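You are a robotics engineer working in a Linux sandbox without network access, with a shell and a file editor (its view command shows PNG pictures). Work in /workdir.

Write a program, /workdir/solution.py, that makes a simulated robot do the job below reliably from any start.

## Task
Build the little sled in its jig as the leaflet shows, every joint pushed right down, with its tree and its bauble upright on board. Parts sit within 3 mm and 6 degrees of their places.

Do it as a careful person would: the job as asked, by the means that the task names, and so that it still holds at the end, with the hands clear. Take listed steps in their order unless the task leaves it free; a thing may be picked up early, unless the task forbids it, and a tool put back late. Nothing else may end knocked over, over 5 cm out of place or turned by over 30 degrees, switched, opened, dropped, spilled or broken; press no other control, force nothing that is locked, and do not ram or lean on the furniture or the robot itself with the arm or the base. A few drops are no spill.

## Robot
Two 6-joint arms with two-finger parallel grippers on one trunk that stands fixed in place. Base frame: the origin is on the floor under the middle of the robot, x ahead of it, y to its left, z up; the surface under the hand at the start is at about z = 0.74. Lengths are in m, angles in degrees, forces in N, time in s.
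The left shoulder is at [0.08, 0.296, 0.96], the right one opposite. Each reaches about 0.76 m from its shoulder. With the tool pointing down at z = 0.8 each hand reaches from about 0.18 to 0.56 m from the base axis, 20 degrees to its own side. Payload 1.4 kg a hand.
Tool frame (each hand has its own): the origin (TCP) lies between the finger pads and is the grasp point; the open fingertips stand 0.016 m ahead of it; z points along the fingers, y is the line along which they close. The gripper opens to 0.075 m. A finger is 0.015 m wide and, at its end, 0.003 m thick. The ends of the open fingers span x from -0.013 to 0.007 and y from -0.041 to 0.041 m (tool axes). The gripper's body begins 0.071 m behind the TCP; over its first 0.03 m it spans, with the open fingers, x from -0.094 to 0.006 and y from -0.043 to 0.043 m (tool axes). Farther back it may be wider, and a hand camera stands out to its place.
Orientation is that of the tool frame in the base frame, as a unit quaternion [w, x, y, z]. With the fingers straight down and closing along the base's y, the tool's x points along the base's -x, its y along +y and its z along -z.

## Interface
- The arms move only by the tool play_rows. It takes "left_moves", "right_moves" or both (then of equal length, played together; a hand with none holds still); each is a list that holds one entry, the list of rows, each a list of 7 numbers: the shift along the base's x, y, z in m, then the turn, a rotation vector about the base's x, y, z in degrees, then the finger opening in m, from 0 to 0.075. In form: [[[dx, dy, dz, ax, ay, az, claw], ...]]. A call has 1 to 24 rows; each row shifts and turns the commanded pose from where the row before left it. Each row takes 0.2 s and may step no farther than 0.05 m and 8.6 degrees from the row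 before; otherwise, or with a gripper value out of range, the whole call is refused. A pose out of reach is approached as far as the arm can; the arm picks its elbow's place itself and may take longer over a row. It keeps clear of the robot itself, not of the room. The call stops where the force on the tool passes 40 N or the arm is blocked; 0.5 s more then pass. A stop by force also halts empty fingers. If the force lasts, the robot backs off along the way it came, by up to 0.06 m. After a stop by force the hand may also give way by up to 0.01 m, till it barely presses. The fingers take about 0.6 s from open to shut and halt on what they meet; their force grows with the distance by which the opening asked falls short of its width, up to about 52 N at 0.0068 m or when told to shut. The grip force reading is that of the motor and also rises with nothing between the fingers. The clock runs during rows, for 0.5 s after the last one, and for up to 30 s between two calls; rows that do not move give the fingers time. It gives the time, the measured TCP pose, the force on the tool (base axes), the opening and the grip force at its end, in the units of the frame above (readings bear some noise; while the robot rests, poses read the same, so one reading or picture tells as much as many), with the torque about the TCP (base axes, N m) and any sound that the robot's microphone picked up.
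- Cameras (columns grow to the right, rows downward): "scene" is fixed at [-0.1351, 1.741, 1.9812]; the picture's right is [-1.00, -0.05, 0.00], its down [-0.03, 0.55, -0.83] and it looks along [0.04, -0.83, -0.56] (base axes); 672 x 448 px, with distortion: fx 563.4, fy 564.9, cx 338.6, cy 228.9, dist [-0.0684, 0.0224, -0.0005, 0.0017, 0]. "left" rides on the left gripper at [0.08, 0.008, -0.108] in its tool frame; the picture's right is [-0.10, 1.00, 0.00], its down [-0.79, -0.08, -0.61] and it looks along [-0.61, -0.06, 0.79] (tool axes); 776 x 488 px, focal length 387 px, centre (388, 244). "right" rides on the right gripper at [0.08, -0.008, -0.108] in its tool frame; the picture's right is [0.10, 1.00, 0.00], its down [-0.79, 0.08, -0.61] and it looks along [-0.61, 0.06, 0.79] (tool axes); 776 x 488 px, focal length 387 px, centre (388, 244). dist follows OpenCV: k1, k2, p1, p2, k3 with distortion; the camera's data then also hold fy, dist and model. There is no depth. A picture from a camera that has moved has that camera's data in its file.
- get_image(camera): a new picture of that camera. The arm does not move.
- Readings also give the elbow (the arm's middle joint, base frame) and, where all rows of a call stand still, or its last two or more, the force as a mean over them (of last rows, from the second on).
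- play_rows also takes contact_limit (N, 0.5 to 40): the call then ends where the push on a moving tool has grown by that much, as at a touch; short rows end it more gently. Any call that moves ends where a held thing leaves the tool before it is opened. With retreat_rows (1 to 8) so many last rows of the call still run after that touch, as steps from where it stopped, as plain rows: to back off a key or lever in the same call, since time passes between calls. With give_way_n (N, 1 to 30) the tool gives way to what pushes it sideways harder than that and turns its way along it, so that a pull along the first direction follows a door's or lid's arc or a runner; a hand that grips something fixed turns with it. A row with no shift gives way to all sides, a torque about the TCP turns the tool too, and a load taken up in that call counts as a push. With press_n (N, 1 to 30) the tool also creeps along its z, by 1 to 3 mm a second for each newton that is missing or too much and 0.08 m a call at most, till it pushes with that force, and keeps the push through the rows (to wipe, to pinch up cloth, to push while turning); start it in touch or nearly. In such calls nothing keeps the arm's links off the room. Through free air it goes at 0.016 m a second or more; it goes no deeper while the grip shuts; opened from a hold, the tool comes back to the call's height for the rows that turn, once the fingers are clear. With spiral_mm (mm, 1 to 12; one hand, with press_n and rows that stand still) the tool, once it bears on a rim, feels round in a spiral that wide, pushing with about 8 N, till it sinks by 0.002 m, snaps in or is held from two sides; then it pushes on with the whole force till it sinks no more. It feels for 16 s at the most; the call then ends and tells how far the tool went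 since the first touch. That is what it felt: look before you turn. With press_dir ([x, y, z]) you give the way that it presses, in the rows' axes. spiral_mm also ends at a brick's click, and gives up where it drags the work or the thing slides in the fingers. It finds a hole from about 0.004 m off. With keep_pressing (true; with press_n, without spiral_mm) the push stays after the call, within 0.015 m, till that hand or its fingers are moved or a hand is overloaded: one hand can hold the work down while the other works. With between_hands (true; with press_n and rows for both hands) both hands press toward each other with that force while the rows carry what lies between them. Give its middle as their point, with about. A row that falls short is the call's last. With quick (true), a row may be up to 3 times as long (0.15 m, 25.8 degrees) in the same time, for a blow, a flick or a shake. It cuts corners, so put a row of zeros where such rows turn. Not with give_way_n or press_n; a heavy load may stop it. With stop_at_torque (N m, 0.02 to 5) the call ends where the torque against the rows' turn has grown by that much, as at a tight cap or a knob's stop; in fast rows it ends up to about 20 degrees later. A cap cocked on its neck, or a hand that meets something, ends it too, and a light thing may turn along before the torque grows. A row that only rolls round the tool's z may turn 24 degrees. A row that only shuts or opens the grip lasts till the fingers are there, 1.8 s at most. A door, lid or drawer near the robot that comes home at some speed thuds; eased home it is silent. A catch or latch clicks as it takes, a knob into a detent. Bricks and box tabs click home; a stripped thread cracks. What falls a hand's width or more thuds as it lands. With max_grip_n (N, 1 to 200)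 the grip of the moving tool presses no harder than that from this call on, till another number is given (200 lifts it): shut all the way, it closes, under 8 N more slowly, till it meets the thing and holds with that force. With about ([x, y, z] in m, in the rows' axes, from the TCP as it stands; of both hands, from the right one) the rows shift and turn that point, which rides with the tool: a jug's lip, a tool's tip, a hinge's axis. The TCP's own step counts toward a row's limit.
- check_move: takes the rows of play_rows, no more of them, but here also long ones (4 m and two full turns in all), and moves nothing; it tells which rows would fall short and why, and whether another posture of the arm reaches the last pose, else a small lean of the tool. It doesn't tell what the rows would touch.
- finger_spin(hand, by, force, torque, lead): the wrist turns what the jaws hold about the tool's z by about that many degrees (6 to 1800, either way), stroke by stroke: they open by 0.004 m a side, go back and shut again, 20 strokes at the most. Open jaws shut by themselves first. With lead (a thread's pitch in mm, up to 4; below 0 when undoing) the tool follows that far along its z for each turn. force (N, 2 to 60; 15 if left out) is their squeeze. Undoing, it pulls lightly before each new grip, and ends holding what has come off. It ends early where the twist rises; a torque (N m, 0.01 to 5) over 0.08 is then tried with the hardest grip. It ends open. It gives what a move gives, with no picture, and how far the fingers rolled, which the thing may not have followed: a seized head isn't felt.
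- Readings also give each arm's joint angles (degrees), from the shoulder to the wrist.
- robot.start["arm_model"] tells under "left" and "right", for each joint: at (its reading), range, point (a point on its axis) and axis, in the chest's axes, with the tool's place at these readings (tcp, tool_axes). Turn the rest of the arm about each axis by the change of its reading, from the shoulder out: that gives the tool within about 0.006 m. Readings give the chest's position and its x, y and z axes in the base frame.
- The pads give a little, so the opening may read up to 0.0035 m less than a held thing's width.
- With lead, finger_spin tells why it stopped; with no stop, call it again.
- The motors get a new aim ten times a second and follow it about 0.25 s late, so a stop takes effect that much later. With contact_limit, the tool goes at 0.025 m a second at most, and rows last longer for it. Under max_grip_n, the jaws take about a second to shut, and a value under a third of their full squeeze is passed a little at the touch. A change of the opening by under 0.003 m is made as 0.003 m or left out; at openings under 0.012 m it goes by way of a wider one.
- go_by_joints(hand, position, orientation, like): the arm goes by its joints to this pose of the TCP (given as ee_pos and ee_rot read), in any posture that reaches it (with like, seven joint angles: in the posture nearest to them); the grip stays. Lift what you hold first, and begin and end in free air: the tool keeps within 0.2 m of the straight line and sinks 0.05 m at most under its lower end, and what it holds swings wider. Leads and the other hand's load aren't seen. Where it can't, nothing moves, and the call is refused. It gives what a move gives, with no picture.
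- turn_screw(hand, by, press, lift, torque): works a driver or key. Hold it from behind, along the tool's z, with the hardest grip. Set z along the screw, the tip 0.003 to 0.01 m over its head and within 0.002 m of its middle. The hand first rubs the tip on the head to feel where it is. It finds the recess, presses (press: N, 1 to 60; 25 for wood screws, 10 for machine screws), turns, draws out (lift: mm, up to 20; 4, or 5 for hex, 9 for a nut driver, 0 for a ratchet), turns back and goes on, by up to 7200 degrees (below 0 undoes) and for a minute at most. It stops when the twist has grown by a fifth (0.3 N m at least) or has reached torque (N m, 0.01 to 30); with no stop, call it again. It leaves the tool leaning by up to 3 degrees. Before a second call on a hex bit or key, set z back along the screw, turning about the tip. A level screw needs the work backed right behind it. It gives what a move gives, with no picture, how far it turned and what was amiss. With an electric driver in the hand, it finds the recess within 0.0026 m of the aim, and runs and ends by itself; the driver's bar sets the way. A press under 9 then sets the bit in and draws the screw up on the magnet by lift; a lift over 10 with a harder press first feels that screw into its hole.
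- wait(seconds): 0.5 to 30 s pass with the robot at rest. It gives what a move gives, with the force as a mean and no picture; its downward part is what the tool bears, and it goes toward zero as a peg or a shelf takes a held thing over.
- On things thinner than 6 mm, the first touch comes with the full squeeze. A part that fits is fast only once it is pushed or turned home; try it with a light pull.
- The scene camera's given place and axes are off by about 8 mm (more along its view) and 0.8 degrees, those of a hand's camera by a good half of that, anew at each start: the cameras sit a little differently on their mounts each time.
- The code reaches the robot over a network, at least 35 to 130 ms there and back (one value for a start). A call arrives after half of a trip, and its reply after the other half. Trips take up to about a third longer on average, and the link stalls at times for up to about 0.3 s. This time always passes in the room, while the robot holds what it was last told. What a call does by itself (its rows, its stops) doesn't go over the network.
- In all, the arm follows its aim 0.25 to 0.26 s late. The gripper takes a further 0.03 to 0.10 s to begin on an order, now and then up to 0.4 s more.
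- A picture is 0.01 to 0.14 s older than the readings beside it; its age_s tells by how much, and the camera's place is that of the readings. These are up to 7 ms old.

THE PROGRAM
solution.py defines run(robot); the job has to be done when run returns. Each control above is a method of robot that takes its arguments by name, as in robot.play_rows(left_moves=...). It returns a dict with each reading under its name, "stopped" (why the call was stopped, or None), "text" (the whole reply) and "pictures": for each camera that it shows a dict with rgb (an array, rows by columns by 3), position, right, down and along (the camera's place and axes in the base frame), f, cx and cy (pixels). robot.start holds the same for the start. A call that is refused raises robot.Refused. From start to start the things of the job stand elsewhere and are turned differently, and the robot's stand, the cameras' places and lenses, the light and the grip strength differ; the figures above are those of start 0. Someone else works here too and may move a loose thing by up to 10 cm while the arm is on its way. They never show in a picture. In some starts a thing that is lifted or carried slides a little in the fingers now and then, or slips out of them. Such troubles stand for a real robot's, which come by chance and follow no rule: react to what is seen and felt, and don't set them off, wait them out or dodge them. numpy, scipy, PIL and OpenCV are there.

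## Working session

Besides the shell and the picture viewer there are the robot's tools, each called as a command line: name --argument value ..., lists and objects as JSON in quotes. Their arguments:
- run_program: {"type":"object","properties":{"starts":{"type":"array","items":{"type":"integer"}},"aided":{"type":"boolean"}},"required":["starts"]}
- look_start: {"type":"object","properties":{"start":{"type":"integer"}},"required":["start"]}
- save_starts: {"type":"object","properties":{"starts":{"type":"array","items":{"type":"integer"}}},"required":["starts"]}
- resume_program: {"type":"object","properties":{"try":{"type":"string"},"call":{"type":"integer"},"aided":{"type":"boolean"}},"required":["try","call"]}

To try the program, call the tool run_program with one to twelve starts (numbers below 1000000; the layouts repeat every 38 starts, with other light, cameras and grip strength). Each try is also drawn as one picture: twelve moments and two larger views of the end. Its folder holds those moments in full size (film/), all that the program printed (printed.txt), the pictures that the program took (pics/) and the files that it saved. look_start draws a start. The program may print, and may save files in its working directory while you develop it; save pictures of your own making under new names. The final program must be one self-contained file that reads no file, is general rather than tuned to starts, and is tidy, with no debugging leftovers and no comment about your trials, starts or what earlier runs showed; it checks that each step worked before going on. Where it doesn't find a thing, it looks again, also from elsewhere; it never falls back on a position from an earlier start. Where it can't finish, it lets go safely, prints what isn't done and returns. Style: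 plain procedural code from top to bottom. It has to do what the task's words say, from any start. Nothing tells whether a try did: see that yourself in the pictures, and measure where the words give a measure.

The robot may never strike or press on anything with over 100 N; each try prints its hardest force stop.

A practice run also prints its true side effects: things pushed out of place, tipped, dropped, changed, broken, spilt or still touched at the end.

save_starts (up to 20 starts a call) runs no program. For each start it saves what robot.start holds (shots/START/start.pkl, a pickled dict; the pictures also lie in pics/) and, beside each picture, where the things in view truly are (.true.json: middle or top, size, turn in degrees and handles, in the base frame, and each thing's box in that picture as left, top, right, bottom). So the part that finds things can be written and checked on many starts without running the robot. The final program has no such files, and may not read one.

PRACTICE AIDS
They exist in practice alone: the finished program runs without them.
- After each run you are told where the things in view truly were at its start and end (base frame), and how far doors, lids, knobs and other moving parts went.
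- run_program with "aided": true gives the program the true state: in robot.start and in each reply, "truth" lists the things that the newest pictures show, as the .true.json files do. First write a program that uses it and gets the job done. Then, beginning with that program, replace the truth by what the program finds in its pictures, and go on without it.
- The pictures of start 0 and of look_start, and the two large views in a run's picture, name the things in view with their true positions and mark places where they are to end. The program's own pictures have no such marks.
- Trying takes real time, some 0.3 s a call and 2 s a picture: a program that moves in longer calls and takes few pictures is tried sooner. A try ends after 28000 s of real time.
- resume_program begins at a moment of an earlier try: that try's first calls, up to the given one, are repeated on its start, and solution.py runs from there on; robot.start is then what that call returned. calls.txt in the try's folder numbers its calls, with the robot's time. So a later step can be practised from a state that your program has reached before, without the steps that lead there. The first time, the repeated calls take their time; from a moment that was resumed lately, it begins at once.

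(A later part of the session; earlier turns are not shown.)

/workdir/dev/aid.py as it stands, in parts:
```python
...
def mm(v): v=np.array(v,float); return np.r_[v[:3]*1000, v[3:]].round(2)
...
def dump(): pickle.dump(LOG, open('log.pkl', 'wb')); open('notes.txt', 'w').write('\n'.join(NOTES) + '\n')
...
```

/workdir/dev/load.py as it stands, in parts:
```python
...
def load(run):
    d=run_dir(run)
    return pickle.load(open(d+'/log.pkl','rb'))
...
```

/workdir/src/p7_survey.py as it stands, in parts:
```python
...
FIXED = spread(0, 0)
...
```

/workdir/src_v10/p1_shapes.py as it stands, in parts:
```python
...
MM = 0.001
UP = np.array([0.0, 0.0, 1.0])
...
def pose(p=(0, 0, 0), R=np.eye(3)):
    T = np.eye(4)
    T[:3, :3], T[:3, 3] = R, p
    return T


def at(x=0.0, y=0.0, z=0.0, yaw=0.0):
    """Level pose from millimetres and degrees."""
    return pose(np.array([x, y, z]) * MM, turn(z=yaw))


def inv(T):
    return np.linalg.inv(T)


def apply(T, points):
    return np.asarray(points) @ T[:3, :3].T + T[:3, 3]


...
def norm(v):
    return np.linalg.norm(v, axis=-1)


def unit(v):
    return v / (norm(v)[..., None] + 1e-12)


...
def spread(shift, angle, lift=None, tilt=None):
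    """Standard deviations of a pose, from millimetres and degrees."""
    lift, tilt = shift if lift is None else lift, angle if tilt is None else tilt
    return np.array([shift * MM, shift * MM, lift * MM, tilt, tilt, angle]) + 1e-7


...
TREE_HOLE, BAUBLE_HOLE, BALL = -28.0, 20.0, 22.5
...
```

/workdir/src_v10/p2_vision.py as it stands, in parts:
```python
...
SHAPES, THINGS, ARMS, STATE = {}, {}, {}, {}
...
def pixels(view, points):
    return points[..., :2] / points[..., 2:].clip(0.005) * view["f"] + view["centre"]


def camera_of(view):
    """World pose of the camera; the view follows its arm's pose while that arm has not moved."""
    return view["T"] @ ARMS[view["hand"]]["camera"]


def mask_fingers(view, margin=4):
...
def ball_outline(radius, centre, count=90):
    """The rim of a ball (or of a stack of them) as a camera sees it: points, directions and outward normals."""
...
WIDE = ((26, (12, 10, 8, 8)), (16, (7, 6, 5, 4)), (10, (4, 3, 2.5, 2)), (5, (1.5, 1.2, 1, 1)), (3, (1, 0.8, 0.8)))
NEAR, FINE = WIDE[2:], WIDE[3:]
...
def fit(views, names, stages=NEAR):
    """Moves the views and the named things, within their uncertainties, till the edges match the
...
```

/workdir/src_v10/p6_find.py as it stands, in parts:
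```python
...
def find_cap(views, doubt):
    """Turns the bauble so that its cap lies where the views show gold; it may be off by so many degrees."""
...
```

View /tmp/v.jpg

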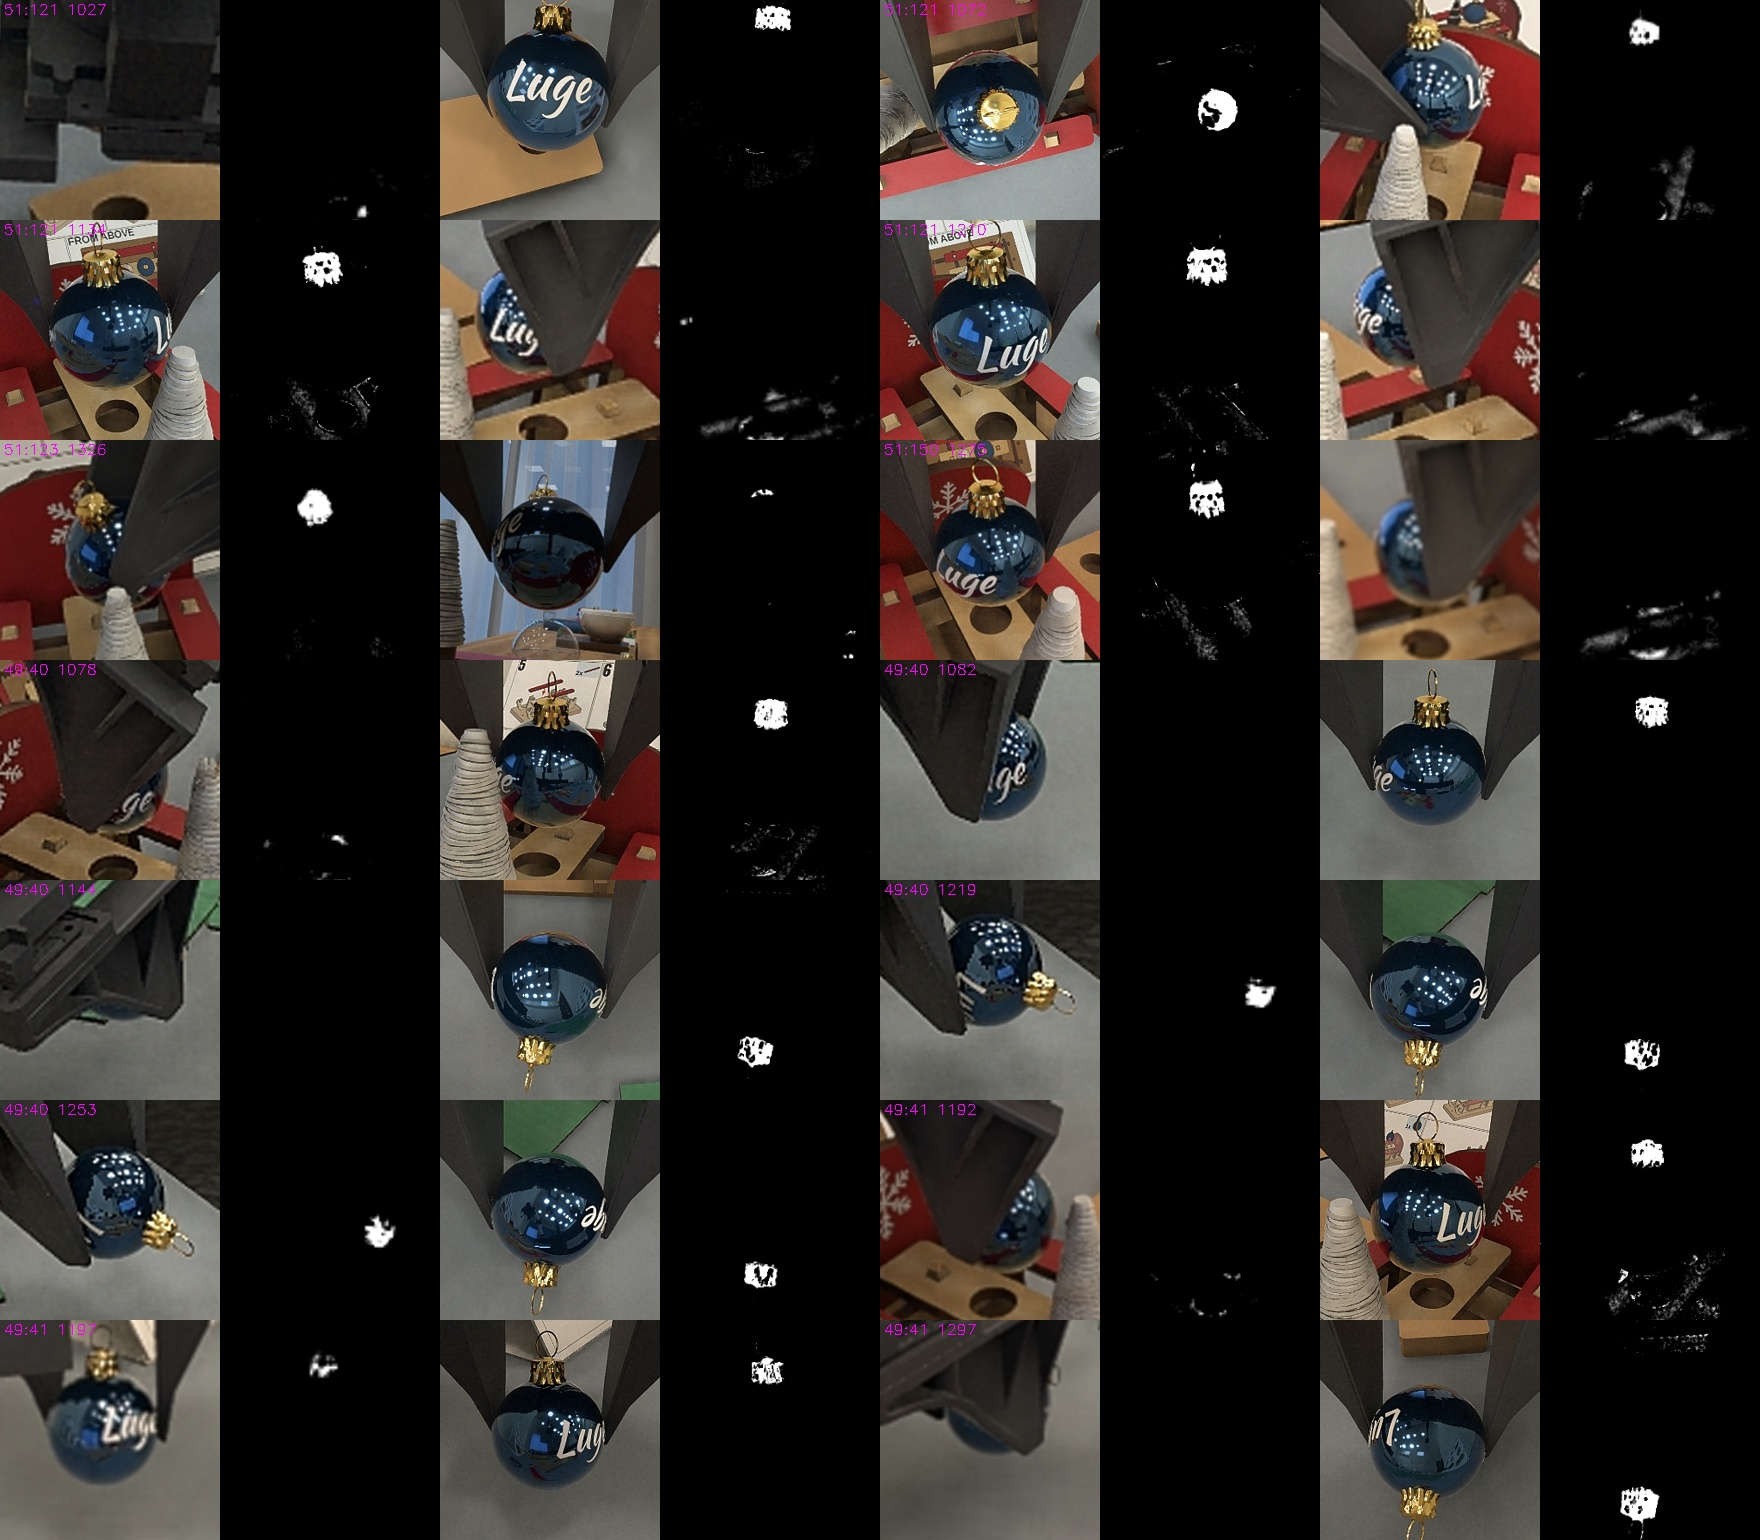

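```bash
cd /workdir && cat > dev/t77.py <<'E'
exec(open('/workdir/dev/load.py').read())
import os
out=[]
for d in sorted(glob.glob('/workdir/runs/049*')+glob.glob('/workdir/runs/051*')):
    if not os.path.exists(d+'/log.pkl'): continue
    L=pickle.load(open(d+'/log.pkl','rb')); idx=[j for j,e in enumerate(L) if e['call']=='view']; got=0
    for i,j in enumerate(idx):
        if i<16 or i+1>=len(idx): continue
        t=L[j-1]['r'].get('truth'); s=L[j-2]
        if not t or 'bauble' not in s['things']: continue
        b=[x for x in (t['things'] if isinstance(t,dict) else t) if x['name']=='small bauble']
        if not b: continue
        v=L[j]['view']; a=s['arms'][v['hand']]; th=s['things']['bauble']
        T=s['arms'][th['hand']]['T']@th['in_hand'] if th['hand'] else th['T']
        p=apply(inv(v['T']@a['camera']),T[:3,3])
        if p[2]>0.36 or p[2]<0.05 or abs(p[0]/p[2])>0.7 or abs(p[1]/p[2])>0.5: continue
        if p[2]>0.22 and not th['hand'] and T[2,3]<0.07:
            got+=1
            if got%25!=1: continue
        out.append((d[-12:],L[j-1]['n'],b[0],s,{**v,'jpg':L[j]['jpg']}))
    print(d,len(out),flush=True); del L
pickle.dump(out,open('/workdir/dev/caps2.pkl','wb'))
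E
python3 dev/t77.py | tail -3; ls -la dev/caps2.pkl
```

```text
/workdir/runs/051_start126 236
/workdir/runs/051_start128 376
/workdir/runs/051_start150 464
-rw-r--r-- 1 agent agent 250344809 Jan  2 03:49 dev/caps2.pkl
```

```bash
cd /workdir && cat > dev/t78.py <<'E'
exec(open('/workdir/dev/load.py').read())
D=pickle.load(open('/workdir/dev/caps2.pkl','rb'))
def setup(s,v):
    ARMS.clear(); ARMS.update({h:dict(a) for h,a in s['arms'].items()}); STATE['base']=s['base']; THINGS.clear()
    for n,t in s['things'].items(): THINGS[n]={**t,'shape':SHAPES[t['kind']]}
    STATE.update(s.get('state',{})); v=dict(v); v['rgb']=cv2.imdecode(v['jpg'],1); v['smooth']=cv2.GaussianBlur(np.sqrt(v['rgb'].astype(np.float32)/255),(0,0),0.7); mask_fingers(v); return v
if __name__=='__main__':
  rows=[]
  for key,n,b,s,v in D:
    if b['tilt']!=0 or s['things']['bauble']['hand']: continue
    v=setup(s,v); th=THINGS['bauble']; th['T']=pose(th['T'][:3,3]); th['sd']=spread(3,0,1,0)
    v['prior']=np.diag(spread(0,0)**2); sh=fit([v],['bauble'],WIDE)['bauble']
    find_cap([v],30); w=th['T'][:3,2]; c=camera_of(v)[:3,3]-th['T'][:3,3]; r=unit(c*(1,1,0)); l=np.cross(UP,r)
    rows.append((np.degrees(np.arccos(unit(c)[2])),norm(c),np.degrees(w@r),np.degrees(w@l),sh[0],sh[1]))
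    print(key,n,v['hand'],np.round(rows[-1],2))
E
python3 dev/t78.py | sort -k4 -t'[' | head -90 | cut -c1-90
```

```text
051_start114 346 left [67.78  0.35 -0.11 -0.46  0.    0.  ]
051_start114 474 left [68.56  0.35 -0.11 -0.46  0.    0.  ]
051_start114 635 left [58.29  0.32 -0.98  1.49  0.65 54.  ]
051_start114 85 left [64.27  0.34 -0.3  -0.37  0.88 14.  ]
051_start114 926 right [57.14  0.14 -0.38  0.28  0.41 51.  ]
051_start114 929 right [67.67  0.12 -6.61  0.78  0.64 53.  ]
051_start121 1009 right [ 59.69   0.15 -16.38  -0.76   0.46  51.  ]
051_start121 1013 right [70.85  0.14 -6.31  1.31  0.33 42.  ]
051_start121 1018 right [ 79.07   0.13 -23.8    0.82   0.28  37.  ]
051_start121 410 left [77.16  0.38 -0.43 -0.18  0.    0.  ]
051_start121 44 left [86.16  0.24  0.08 -0.46  0.53 14.  ]
051_start124 170 left [58.32  0.26  0.92 -0.16  0.47 56.  ]
051_start124 41 left [74.96  0.35 19.62  3.49  0.55 53.  ]
051_start124 434 left [60.6   0.25  0.79  0.76  0.53 53.  ]
051_start124 488 left [62.03  0.25  7.16  0.76  0.51 52.  ]
051_start124 492 left [61.97  0.25  9.32 -0.38  0.52 52.  ]
051_start124 495 left [61.97  0.25  8.48  0.47  0.53 53.  ]
051_start124 498 left [61.76  0.25  8.19 -0.8   0.49 54.  ]
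051_start124 501 left [61.77  0.25  8.89  0.02  0.47 54.  ]
051_start124 504 left [61.78  0.25  2.89 -1.34  0.47 54.  ]
051_start124 507 left [61.86  0.25  5.9   0.05  0.5  54.  ]
051_start124 510 left [61.87  0.25 -0.09 -0.46  0.47 54.  ]
051_start124 513 left [61.96  0.25  0.87 -0.97  0.46 54.  ]
051_start124 516 left [62.06  0.25 -0.09 -0.46  0.58 54.  ]
051_start124 519 left [62.15  0.25  1.22 -0.69  0.48 54.  ]
051_start124 522 left [62.35  0.25  8.19 -0.79  0.48 56.  ]
051_start124 525 left [62.27  0.24 11.73  0.04  0.47 54.  ]
051_start124 528 left [62.4   0.24 13.43 -0.29  0.47 55.  ]
051_start124 531 left [62.49  0.24 13.08 -1.36  0.47 55.  ]
051_start124 534 left [62.33  0.25  8.89  0.03  0.48 55.  ]
051_start124 613 left [56.79  0.3  -0.36 -0.3   0.    0.  ]
051_start124 95 right [59.48  0.4   3.25 -0.27  0.52 55.  ]
051_start126 1063 left [65.15  0.31 -6.52 -0.31  0.84 52.  ]
051_start126 1138 left [66.57  0.31 -3.89  0.64  0.82 53.  ]
051_start126 1667 left [82.27  0.34  7.79  1.46  0.    0.  ]
051_start126 2078 right [57.7   0.17 -1.37  0.03  0.64 56.  ]
051_start126 2080 right [66.46  0.15 -7.8  -1.01  0.86 55.  ]
051_start126 2084 right [74.52  0.15 -1.29  1.67  0.78 61.  ]
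051_start126 44 left [81.49  0.2   0.5   0.87  0.8  59.  ]
051_start126 604 left [59.64  0.35 -0.15 -0.45  0.58 53.  ]
051_start126 72 left [70.9   0.39  1.58  0.25  0.65 61.  ]
051_start126 836 right [74.36  0.32 -1.23 -1.24  0.66 57.  ]
051_start126 981 left [63.48  0.31 -0.52  0.36  0.83 51.  ]
051_start150 1116 right [68.46  0.25 -6.91 -4.5   0.44 53.  ]
051_start150 1118 right [75.55  0.24 -0.35 -4.4   0.39 59.  ]
051_start150 1123 right [80.42  0.24 -0.35 -4.4   0.29 58.  ]
051_start150 1259 left [37.55  0.17 -0.07 -0.47  0.64 68.  ]
051_start150 1261 left [44.71  0.16 -0.08 -0.46  0.68 55.  ]
051_start150 1266 left [50.68  0.14 -0.63 -0.07  0.75 54.  ]
051_start150 220 left [47.85  0.28  0.13 -0.45  0.    0.  ]
051_start150 299 left [56.24  0.25  0.12 -0.46  0.    0.  ]
051_start150 424 left [56.15  0.25  0.12 -0.46  0.    0.  ]
051_start150 473 left [ 68.26   0.25 -10.23  -2.46   0.69  56.  ]
051_start150 476 left [73.61  0.24 30.14  1.53  0.74 46.  ]
051_start150 576 left [60.76  0.23 -0.47  0.05  0.88 22.  ]
051_start150 579 left [65.1   0.22 -0.47  0.04  1.   10.  ]
051_start150 591 left [36.72  0.19 -1.57 -0.51  0.63 50.  ]
051_start150 595 left [36.68  0.18 -2.14 -0.4   0.62 53.  ]
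051_start150 598 left [36.94  0.18 -1.68  0.28  0.65 59.  ]
051_start150 600 left [36.94  0.18 -3.18 -0.01  0.66 59.  ]
051_start150 603 left [37.66  0.18 -1.58 -0.48  0.69 62.  ]
051_start150 606 left [37.77  0.18 -2.15 -0.38  0.69 62.  ]
051_start150 609 left [38.26  0.18 -2.83 -0.72  0.69 63.  ]
051_start150 612 left [38.57  0.18 -2.15 -0.37  0.71 64.  ]
051_start150 615 left [38.54  0.18 -1.68  0.29  0.68 64.  ]
051_start150 618 left [38.53  0.18 -1.97 -0.77  0.68 64.  ]
051_start150 621 left [38.6   0.18 -3.18  0.01  0.68 64.  ]
051_start150 624 left [38.75  0.18 -3.18 -0.01  0.72 64.  ]
051_start150 627 left [38.81  0.18 -2.83 -0.73  0.69 64.  ]
051_start150 630 left [38.96  0.18 -1.58 -0.49  0.7  65.  ]
051_start150 633 left [38.83  0.18 -2.15 -0.39  0.69 64.  ]
051_start150 636 left [38.65  0.18 -1.58 -0.49  0.73 63.  ]
051_start150 639 left [38.62  0.18 -3.29 -0.52  0.74 61.  ]
051_start150 724 left [38.06  0.18 -1.55 -0.57  0.75 65.  ]
051_start150 728 left [37.43  0.18 -2.12 -0.51  0.73 64.  ]
051_start150 731 left [38.63  0.18 -2.14 -0.44  0.74 60.  ]
051_start150 734 left [38.63  0.17 -3.18 -0.08  0.78 64.  ]
051_start150 737 left [38.79  0.17 -3.18 -0.07  0.72 63.  ]
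051_start150 740 left [38.54  0.17 -1.56 -0.52  0.7  64.  ]
051_start150 743 left [38.64  0.17 -2.14 -0.43  0.71 64.  ]
051_start150 746 left [38.8   0.17 -2.14 -0.43  0.73 63.  ]
051_start150 749 left [38.68  0.17 -1.57 -0.52  0.69 64.  ]
051_start150 752 left [38.79  0.17 -2.14 -0.43  0.73 63.  ]
051_start150 755 left [38.67  0.17 -1.57 -0.52  0.71 64.  ]
051_start150 758 left [38.87  0.17 -1.69  0.25  0.7  63.  ]
051_start150 761 left [38.79  0.18 -2.81 -0.78  0.72 63.  ]
051_start150 764 left [38.72  0.18 -2.14 -0.44  0.7  62.  ]
```

```bash
cd /workdir && cat > dev/t79.py <<'E'
src=open('/workdir/dev/t78.py').read().split("if __name__")[0]; exec(src)
tiles=[];last=None
for key,n,b,s,v in D:
    if b['tilt']!=0 or s['things']['bauble']['hand'] or 'ornament rack' not in s['things']: continue
    seat=s['things']['ornament rack']['T']@at(0,38,35)
    if norm(seat[:3,3]-s['things']['bauble']['T'][:3,3])>0.01: continue
    v=setup(s,v); th=THINGS['bauble']; c=apply(inv(camera_of(v)),seat[:3,3])
    if norm(c)>0.2 or (last and last[0]==key and n-last[1]<40 and abs(last[2]-norm(c))<0.008): continue
    last=(key,n,norm(c))
    THINGS['ornament rack']['sd']=FIXED; v['prior']=np.diag(spread(2,0.3)**2); fit([v],['ornament rack'],NEAR)
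    th['T']=pose(seat[:3,3]); th['sd']=spread(4,0)
    v['prior']=np.diag(spread(0,0)**2); sh=fit([v],['bauble'],WIDE)['bauble']
    c0=apply(inv(camera_of(v)),seat[:3,3]); c1=apply(inv(camera_of(v)),th['T'][:3,3])
    print(key,n,v['hand'],'dist %.0f'%(norm(c0)*1000),'depth err %.1f'%((norm(c1)-norm(c0))*1000),mm(np.r_[th['T'][:3,3]-seat[:3,3],0,0,0])[:3],np.round(sh,2))
    P,_,out=ball_outline(BALL*MM,c0,240); uv=pixels(v,P); nn=unit(pixels(v,P+out*MM)-uv); ss=np.arange(-10,10.1,0.25)
    q=(uv[None]+ss[:,None,None]*nn[None]).astype('f4'); im=cv2.remap(v['rgb'][...,::-1].copy(),q[...,0],q[...,1],cv2.INTER_LINEAR); im=cv2.resize(im,None,fx=3,fy=1); im[40,::6]=(0,255,0)
    tiles.append(np.clip(im*1.4,0,255).astype('u1'))
cv2.imwrite('/tmp/v.jpg',np.vstack(tiles[:12]))
E
python3 dev/t79.py
```

```text
Traceback (most recent call last):
  File "/workdir/dev/t79.py", line 18, in <module>
    cv2.imwrite('/tmp/v.jpg',np.vstack(tiles[:12]))
                             ~~~~~~~~~^^^^^^^^^^^^
ValueError: need at least one array to concatenate
```

View /tmp/v.jpg

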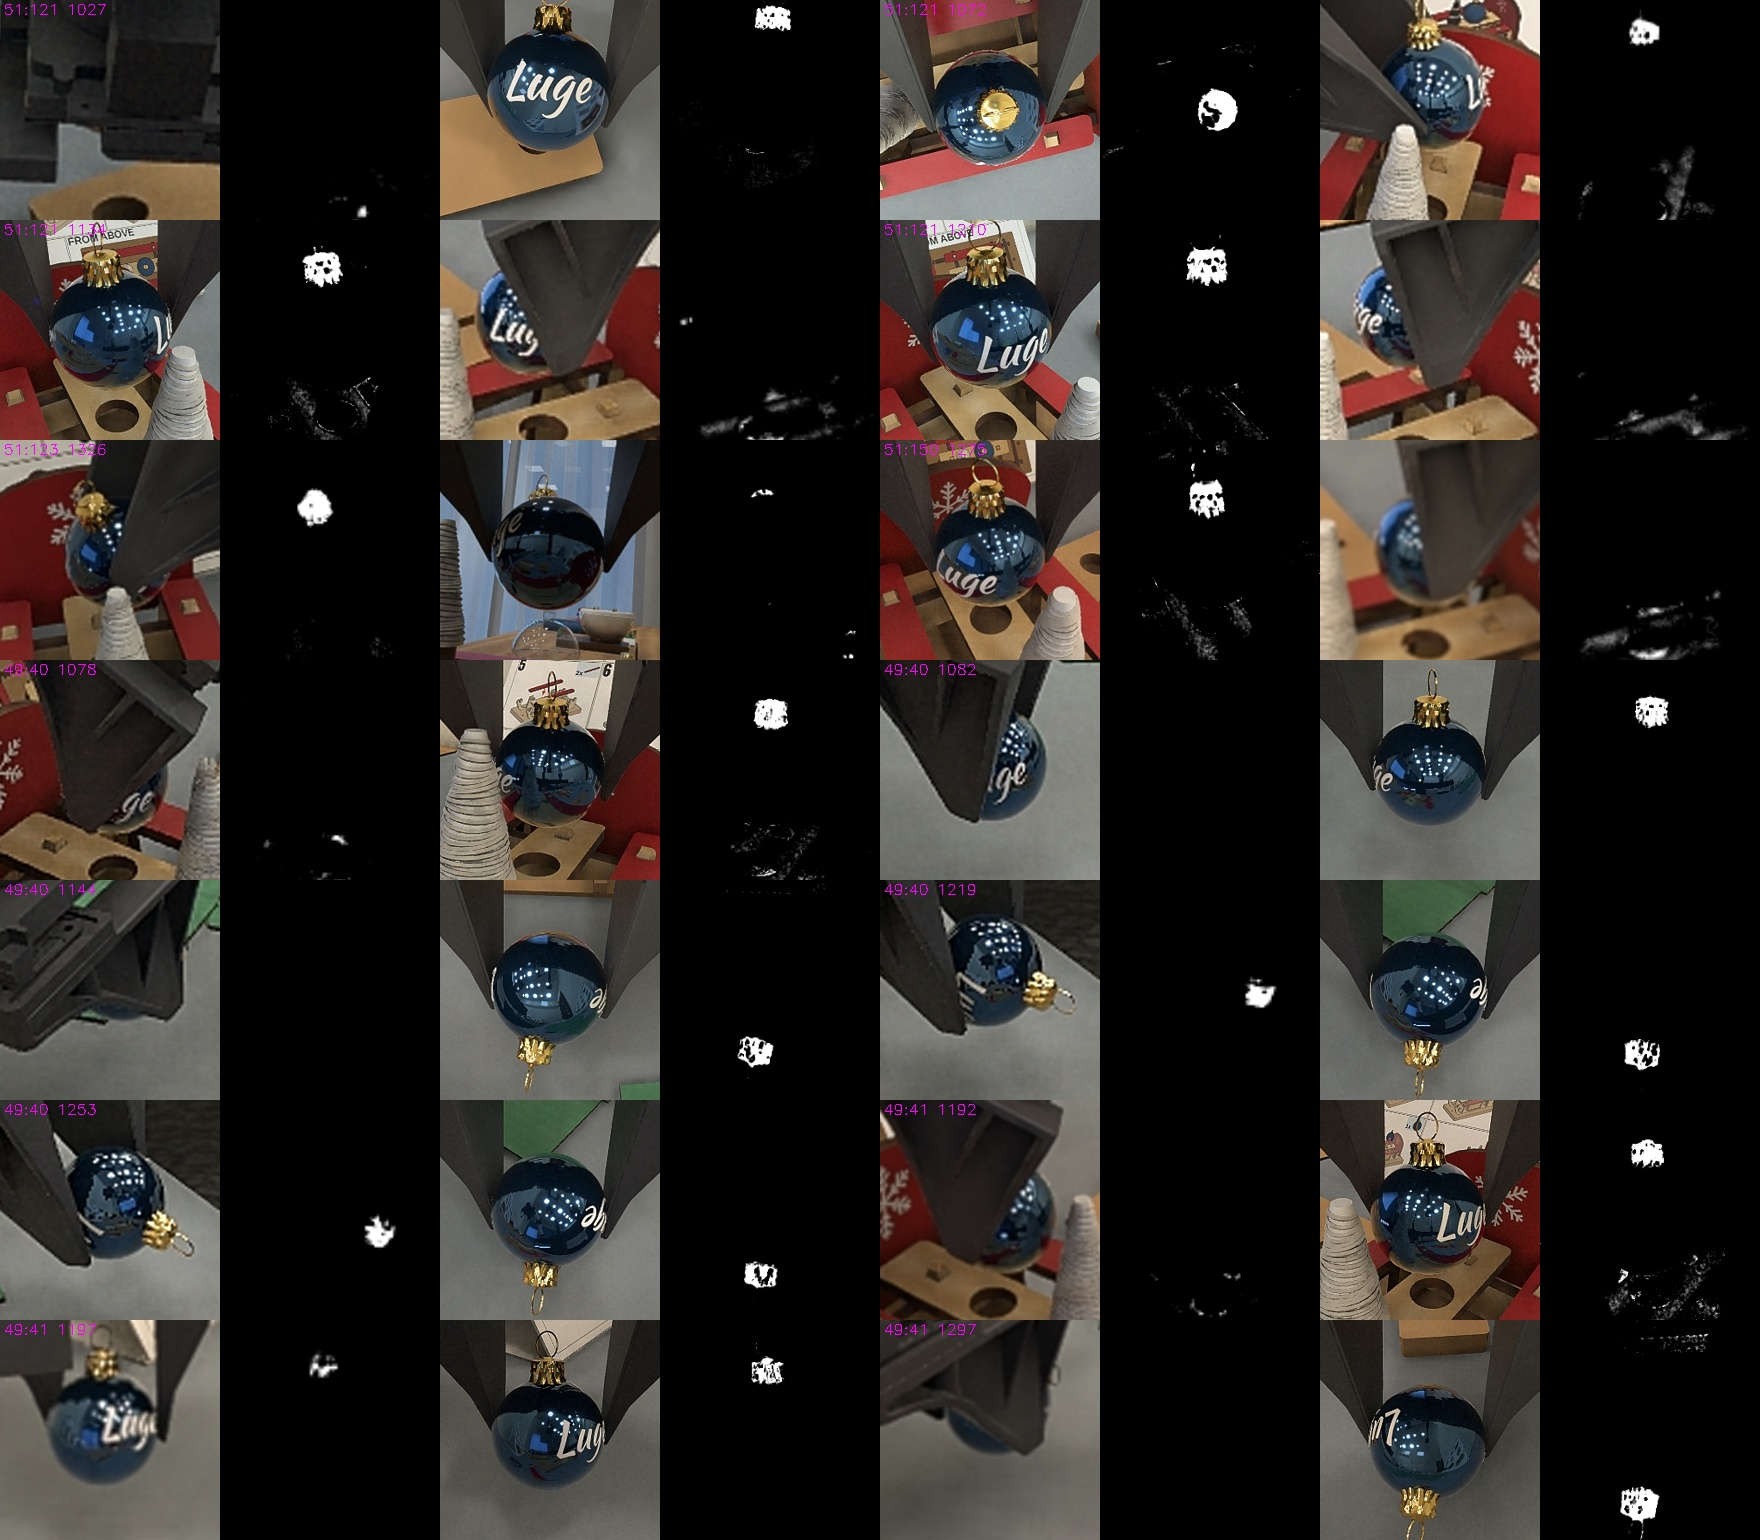

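```bash
cd /workdir && cat > dev/t79.py <<'E'
src=open('/workdir/dev/t78.py').read().split("if __name__")[0]; exec(src)
tiles=[];last=None
for key,n,b,s,v in D:
    if b['tilt']!=0 or s['things']['bauble']['hand'] or abs(b['centre'][2]-0.772)>0.002: continue
    v=setup(s,v); th=THINGS['bauble']; eye=camera_of(v)[:3,3]; ray=th['T'][:3,3]-eye
    if norm(ray)>0.3 or (last and last[0]==key and n-last[1]<140 and abs(last[2]-norm(ray))<0.008): continue
    last=(key,n,norm(ray)); th['T']=pose(th['T'][:3,3]); th['sd']=spread(8,0)
    v['prior']=np.diag(spread(0,0)**2); sh=fit([v],['bauble'],WIDE)['bauble']
    if sh[1]<40: continue
    ray=th['T'][:3,3]-eye; true=eye+ray*(0.0225-eye[2])/ray[2]
    c0=apply(inv(camera_of(v)),true); c1=apply(inv(camera_of(v)),th['T'][:3,3])
    print(key,n,v['hand'],'dist %.0f'%(norm(c0)*1000),'depth err %.1f'%((norm(c1)-norm(c0))*1000),'px %.2f'%(v['f']*BALL*MM*(1/norm(c0)-1/norm(c1))),np.round(sh,2))
    P,_,out=ball_outline(BALL*MM,c0,240); uv=pixels(v,P); nn=unit(pixels(v,P+out*MM)-uv); ss=np.arange(-10,10.1,0.25)
    q=(uv[None]+ss[:,None,None]*nn[None]).astype('f4'); im=cv2.remap(v['rgb'][...,::-1].copy(),q[...,0],q[...,1],cv2.INTER_LINEAR); im=cv2.resize(im,None,fx=3,fy=1); im[40,::6]=(0,255,0)
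    tiles.append(np.clip(im*1.4,0,255).astype('u1'))
cv2.imwrite('/tmp/v.jpg',np.vstack(tiles[:12]))
E
python3 dev/t79.py
```

```text
051_start114 926 right dist 132 depth err 8.0 px 3.74 [ 0.76 47.  ]
051_start114 929 right dist 121 depth err 6.1 px 3.47 [ 0.76 55.  ]
051_start121 1009 right dist 130 depth err 13.1 px 6.13 [ 0.6 51. ]
051_start121 1013 right dist 119 depth err 9.4 px 5.31 [ 0.83 49.  ]
051_start124 170 left dist 264 depth err 7.1 px 0.87 [ 0.88 56.  ]
051_start124 434 left dist 254 depth err 6.0 px 0.80 [ 0.92 54.  ]
051_start126 44 left dist 197 depth err 5.2 px 1.14 [ 0.8 59. ]
051_start126 2078 right dist 164 depth err 7.0 px 2.17 [ 0.87 55.  ]
051_start126 2080 right dist 148 depth err 6.8 px 2.57 [ 0.9 56. ]
051_start150 473 left dist 245 depth err 11.1 px 1.53 [ 0.88 57.  ]
051_start150 591 left dist 183 depth err 5.9 px 1.50 [ 0.72 51.  ]
051_start150 615 left dist 173 depth err 5.3 px 1.49 [ 0.7 63. ]
051_start150 755 left dist 171 depth err 4.6 px 1.33 [ 0.71 64.  ]
051_start150 1116 right dist 244 depth err 19.2 px 2.60 [ 0.93 53.  ]
051_start150 1123 right dist 235 depth err 15.8 px 2.33 [ 0.85 57.  ]
051_start150 1259 left dist 173 depth err 6.5 px 1.83 [ 0.91 68.  ]
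051_start150 1261 left dist 153 depth err 6.4 px 2.28 [ 0.87 55.  ]
051_start150 1266 left dist 138 depth err 4.5 px 2.01 [ 0.81 57.  ]
```

View /tmp/v.jpg

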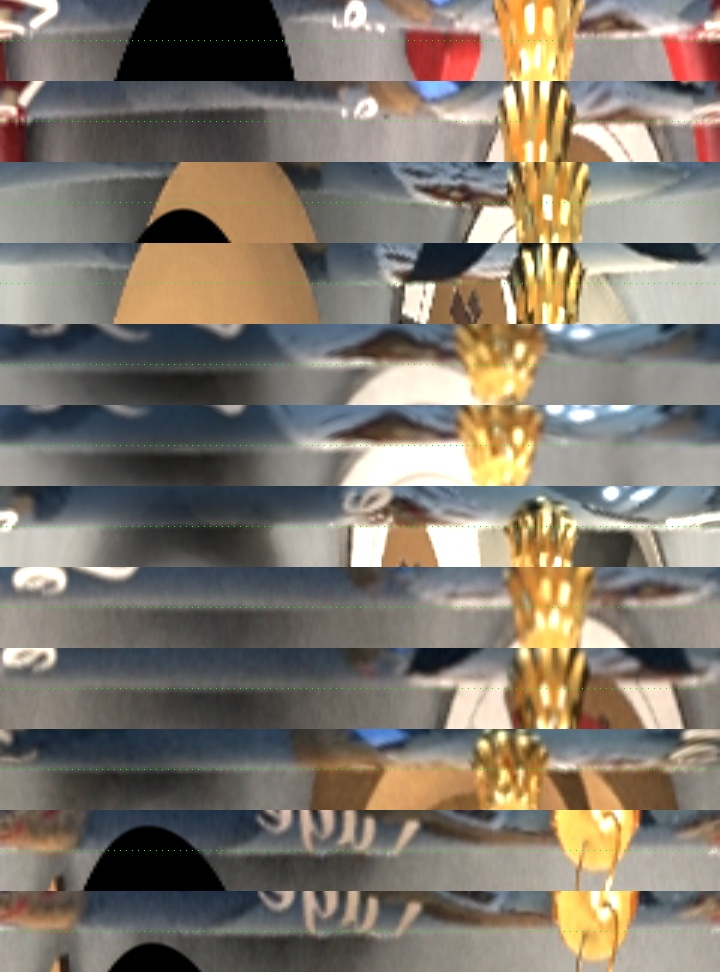

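```bash
cd /workdir && sed -n 110,238p src/p6_find.py; sed -n 271,290p src/p6_find.py; grep -n "def guess_on_table" -B1 -A60 src/p7_survey.py | head -90
```

```text
            sees_a, sees_b = ((carried(T, shape[face][k], 0) * P).sum(-1) < 0 for face in "ab")
            v, u, seen = sample(view, P)
            seen &= np.where(shape["kind"][k] == SMOOTH, sees_a ^ sees_b, sees_a | sees_b)
        d = along[..., :2] - P[..., :2] * along[..., 2:] / P[..., 2:].clip(0.01)
        direction = np.round(np.arctan2(d[..., 1], d[..., 0]) / np.pi * 8).astype(int) % 8
        miss = view["edges"][direction, v, u] / (4 * (0.7 + slack * view["f"] / P[..., 2].clip(0.05)))
        total, seen_total = total + (np.exp(-0.5 * miss ** 2) * seen).sum(1), seen_total + seen.sum(1)
    return total / seen_total


def score(shape, poses, views, count, slack):
    views = [view for view in views if sample(view, apply(inv(camera_of(view)) @ poses[0], shape["point"]))[2].any()
             or sample(view, apply(inv(camera_of(view)), poses[:, :3, 3]))[2].any()]
    parts = [colour_score(shape, some, views, count // 2).clip(0, 0.6) *
             (0.2 + edge_score(shape, some, views, count, slack))
             for some in np.array_split(poses, len(poses) // 4000 + 1)]
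    return np.concatenate(parts)


def best_views(views, point, count):
    """The views that show most of the surroundings of a point, from nearest."""
    around = point + np.array(list(product((-0.04, 0, 0.04), (-0.04, 0, 0.04), (0, 0.02))))
    local = [apply(inv(camera_of(view)), around) for view in views]
    worth = [sample(view, P)[2].mean() / max(norm(P).mean(), 0.25) for view, P in zip(views, local)]
    return [views[i] for i in np.argsort(worth)[::-1][:count] if worth[i] > 0]


def bare_share(views, points):
    """How much like bare table each point looks, in the view where it does most."""
    best = np.zeros(len(points))
    for view in views:
        v, u, seen = sample(view, apply(inv(camera_of(view)), points))
        best = np.maximum(best, cv2.blur(study(view)["colours"][BARE], (5, 5))[v, u] * seen / 255)
    return best


def table_spots(views, step, reach):
    """The points of the table within reach of a stretch that is seen bare, and not behind the leaflet."""
    coarse, spots = table_grid(0.01), table_grid(step)
    if "leaflet" in THINGS:
        behind = lambda P: (apply(inv(THINGS["leaflet"]["T"]), P) * (-1, 1, 0)).T
        coarse, spots = (P[(behind(P)[0] > 0) | (abs(behind(P)[1]) > 0.21)] for P in (coarse, spots))
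    bare = coarse[bare_share(views, coarse) > 0.8]
    bare = bare[cKDTree(bare).query_ball_point(bare, 0.021, return_length=True) >= 8]
    return spots[cKDTree(bare).query(spots)[0] < reach]


def support_under(points):
    height = np.zeros(len(points))
    for name, top in HOLDERS.items():
        if name in THINGS:
            local, (low, high) = apply(inv(THINGS[name]["T"]), points), bounds_of(SHAPES[name])
            height[((local > low) & (local < high))[:, :2].all(1)] = top * MM
    return height


def rests_to_try(kind):
    if kind == "bauble":
        return [(BALL, turn()), (BALL + 12.5, turn())]
    if kind in ("wide slat", "narrow slat"):
        return [(0, turn()), (13, turn())]
    return [(height, R) for height, R, _ in RESTS.get(kind, [(0, turn(), 0)])][:2 if kind == "bearer" else None]


def poses_to_try(kind, views, spots, turn_step):
    """Resting poses over the spots at which the views show the thing's colour."""
    points, colours = colour_spots(SHAPES[kind], 200)
    k = norm(points - points.mean(0)).argmin()
    anchor, poses = points[k] * (kind != "bauble"), []
    masks = [cv2.dilate(view["colours"][colours[k]], np.ones((9, 9))) for view in views]
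    for height, R in rests_to_try(kind):
        places = spots + UP * (height * MM + (R @ anchor)[2])
        total, seen_total = 0, 0.3
        for view, mask in zip(views, masks):
            v, u, seen = sample(view, apply(inv(camera_of(view)), places))
            total, seen_total = total + mask[v, u] / 255 * seen, seen_total + seen
        places = places[total / seen_total > 0.5]
        upright = SYMMETRIES.get(kind) is SPINS and R[2, 2] > 0.99
        half = kind in ("narrow slat", "tow bar", "bearer") and R[2, 2] > 0.99
        for yaw in np.arange(0, 180 if half else 360, 360 if upright else turn_step):
            T = np.tile(pose(R=turn(z=yaw) @ R), (len(places), 1, 1))
            T[:, :3, 3] = places - T[:, :3, :3] @ anchor
            poses.append(T)
    return np.concatenate(poses)


def jittered(T, middle, sd, dice, count=250):
    moves = np.tile(np.eye(4), (count, 1, 1))
    steps = dice.normal(size=(count, 6)) * sd * (np.arange(count) > 0)[:, None]
    moves[:, :3, :3] = Rotation.from_rotvec(steps[:, 3:], degrees=True).as_matrix()
    centre = apply(T, middle)
    moves[:, :3, 3] = steps[:, :3] + centre - moves[:, :3, :3] @ centre
    return moves @ T


def alike(kind, A, B, within):
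    """Whether two poses of a shape put it in much the same place."""
    points = SHAPES[kind]["point"][::7]
    return cdist(apply(A, points), apply(B, points)).min(1).max() < within + 3 * MM


def overlapping(kind, poses, count, depth):
    """At which of the poses a thing of this kind would stick in something else."""
    inner = carried(poses, colour_spots(SHAPES[kind], count)[0])
    inside = np.zeros(inner.shape[:2], bool)
    for thing in THINGS.values():
        if not thing["hand"]:
            inside |= distance_to(thing["shape"], thing["T"], inner.reshape(-1, 3), 0.005).reshape(inside.shape) < -depth
    return inside.mean(1) > 0.12


def best_poses(kind, poses, views, slack, count, freedom):
    """The best few distinct poses, each polished by trying its neighbours."""
    shape, dice, found = SHAPES[kind], np.random.default_rng(0), []
    if len(poses) > 3000:
        poses = poses[np.argsort(-score(shape, poses, views, 24, slack * 1.3))[:6000]]
    if len(poses) > 10:
        poses = poses[~overlapping(kind, poses, 16, 0)][:3000]
    for T in poses[np.argsort(-score(shape, poses, views, 120, slack))[:150]] if len(poses) else ():
        if len(found) < count and not any(alike(kind, T, other, 2 * slack) for other in found):
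            found.append(T)
    for i, T in enumerate(found):
        near = best_views(views, apply(T, middle_of(kind)), 5)
        for share in (1, 0.6, 0.3, 0.15) if near else ():
            tries = jittered(found[i], middle_of(kind) * (kind != "bauble"), freedom * share, dice)
            found[i] = tries[score(shape, tries, near, 120, slack * share).argmax()]
    return found



def guess_among(name, kind, views, poses, slack=3 * MM, count=4, freedom=spread(3, 4, 0, 0), sd=spread(4, 4, 1, 1)):
    """The best guess at a thing near the given poses: its merit, which is over 1 if the pictures bear it out, and its pose."""
    upright = poses[:, 2, 2] > 0.9
    tries = [T for some in (poses[upright], poses[~upright]) for T in best_poses(kind, some, views, slack, count, freedom)]
    quality, T = best_of(*[judge(name, kind, T, views, sd) for T in tries])
    return quality / GOOD.get(kind, 0.65), T


def best_of(*guesses):
    return max(guesses, key=lambda guess: guess[0], default=(0, None))


def enter(name, kind, guess, least=1.0):
    """Enters a thing if the guess at it has merit enough. Returns whether it has."""
    note("guess", name, float(guess[0]))
    if guess[0] > least:
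        add_thing(name, kind, guess[1], spread(4, 4, 1, 1))
    return guess[0] > least
63-
64:def guess_on_table(name, kind, views, spots):
65-    """Looks for a thing in its holder's seats, then on the table at the spots."""
66-    guess = guess_among(name, kind, views, seats_of(kind))
67-    if guess[0] * GOOD.get(kind, 0.65) > 0.78:
68-        return guess
69-    spots = spots if kind in ("bauble", "wide slat", "narrow slat") and "slat rest" in THINGS else spots[support_under(spots) == 0]
70-    return best_of(guess, guess_among(name, kind, views, poses_to_try(kind, views, spots, 12 if kind == "tree" else 6)))
71-
72-
73-def guess_askew(name, kind, views, spots):
74-    """Looks for a part that has come to lie on other things or leans on them."""
75-    poses = np.concatenate([poses_to_try(kind, views, spots[::2] + UP * height, 12) for height in (0.008, 0.017, 0.035, 0.065)])
76-    return guess_among(name, kind, views, poses, 5 * MM, 6, spread(5, 6, 6, 12), spread(5, 6))
77-
78-
79-def take_stock(views):
80-    """Enters what the views show: first the big things, which sharpen the arms' calibration, then the small ones,
81-    and in the end a fair guess at whatever is still missing."""
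82-    poses = np.array([at(x, y, 0, yaw) for x in range(110, 290, 8) for y in range(-120, 121, 8) for yaw in range(-15, 16, 2)])
83-    enter("leaflet", "leaflet", guess_among("leaflet", "leaflet", views, poses, 5 * MM, 3, spread(5, 1.5, 0, 0)), FAIR)
84-    for view in views:
85-        view.pop("colours", None)
86-    wide, close = table_spots(views, 0.008, 0.12), table_spots(views, 0.005, 0.05)
87-    big = ("rack", "ornament rack", "wide slat", "narrow slat", "slat rest", "runner", "backrest", "bearer")
88-    small = ("tow bar", "bauble", "tree")
89-    for kinds, least in ((big, 1), (small, 1), (big + small, FAIR)):
90-        for kind in kinds:
91-            for name in [name for name in names_of(kind) if name not in THINGS]:
92-                spots = wide if kind in ("rack", "wide slat", "narrow slat") else close
93-                enter(name, kind, guess_on_table(name, kind, views, spots), least)
94-        if kinds is big:
95-            names = [name for name in THINGS if name != "leaflet"]
96-            fit(views, names)
97-            for name in names[1:]:
98-                THINGS[name]["sd"] = spread(1, 0.5, 0.3, 0.2)
99-            learn_from(views, names)
100-
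101-
102-def tour(hand, farther):
103-    """Views of the table from the hand's side, the second time from farther back and out."""
104-    side, views = 1 if hand == "left" else -1, []
105-    for x, y, z, yaw, pitch in ((0.31, 0.38, 0.24, -15, -5), (0.4, 0.38, 0.25, -25, 5), (0.47, 0.33, 0.24, 0, 22),
106-                                (0.45, 0.1, 0.24, -10, 22), (0.38, 0.11, 0.25, 0, 5), (0.31, 0.12, 0.24, 0, -6)):
107-        T = pose((x, y * side, TABLE + z), turn(z=yaw * side) @ turn(y=-pitch) @ DOWNWARD)
108-        T = shifted(T, (-0.02, 0.08 * side, 0)) @ pose(R=turn(z=20 * side) @ turn(y=-8)) if farther else T
109-        swing_through(hand, [posture_for(hand, STATE["base"] @ T)])
110-        views.append(look(hand))
111-    swing_through(hand, [posture_for(hand, parking_pose(hand))])
112-    return views
113-
114-
115-def survey():
116-    """Looks over the table with both hands, calibrates them on the jig and enters what is there.
117-    Returns whether the jig was found."""
118-    views = [look(hand) for hand in HANDS]
119-    for hand in HANDS:
120-        play(hand, [], claw=CLAW_ROOM, rest=1)
121-        swing_through(hand, [posture_for(hand, parking_pose(hand))])
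122-    for farther in (False, True):
123-        for hand in HANDS:
124-            views += tour(hand, farther)
```

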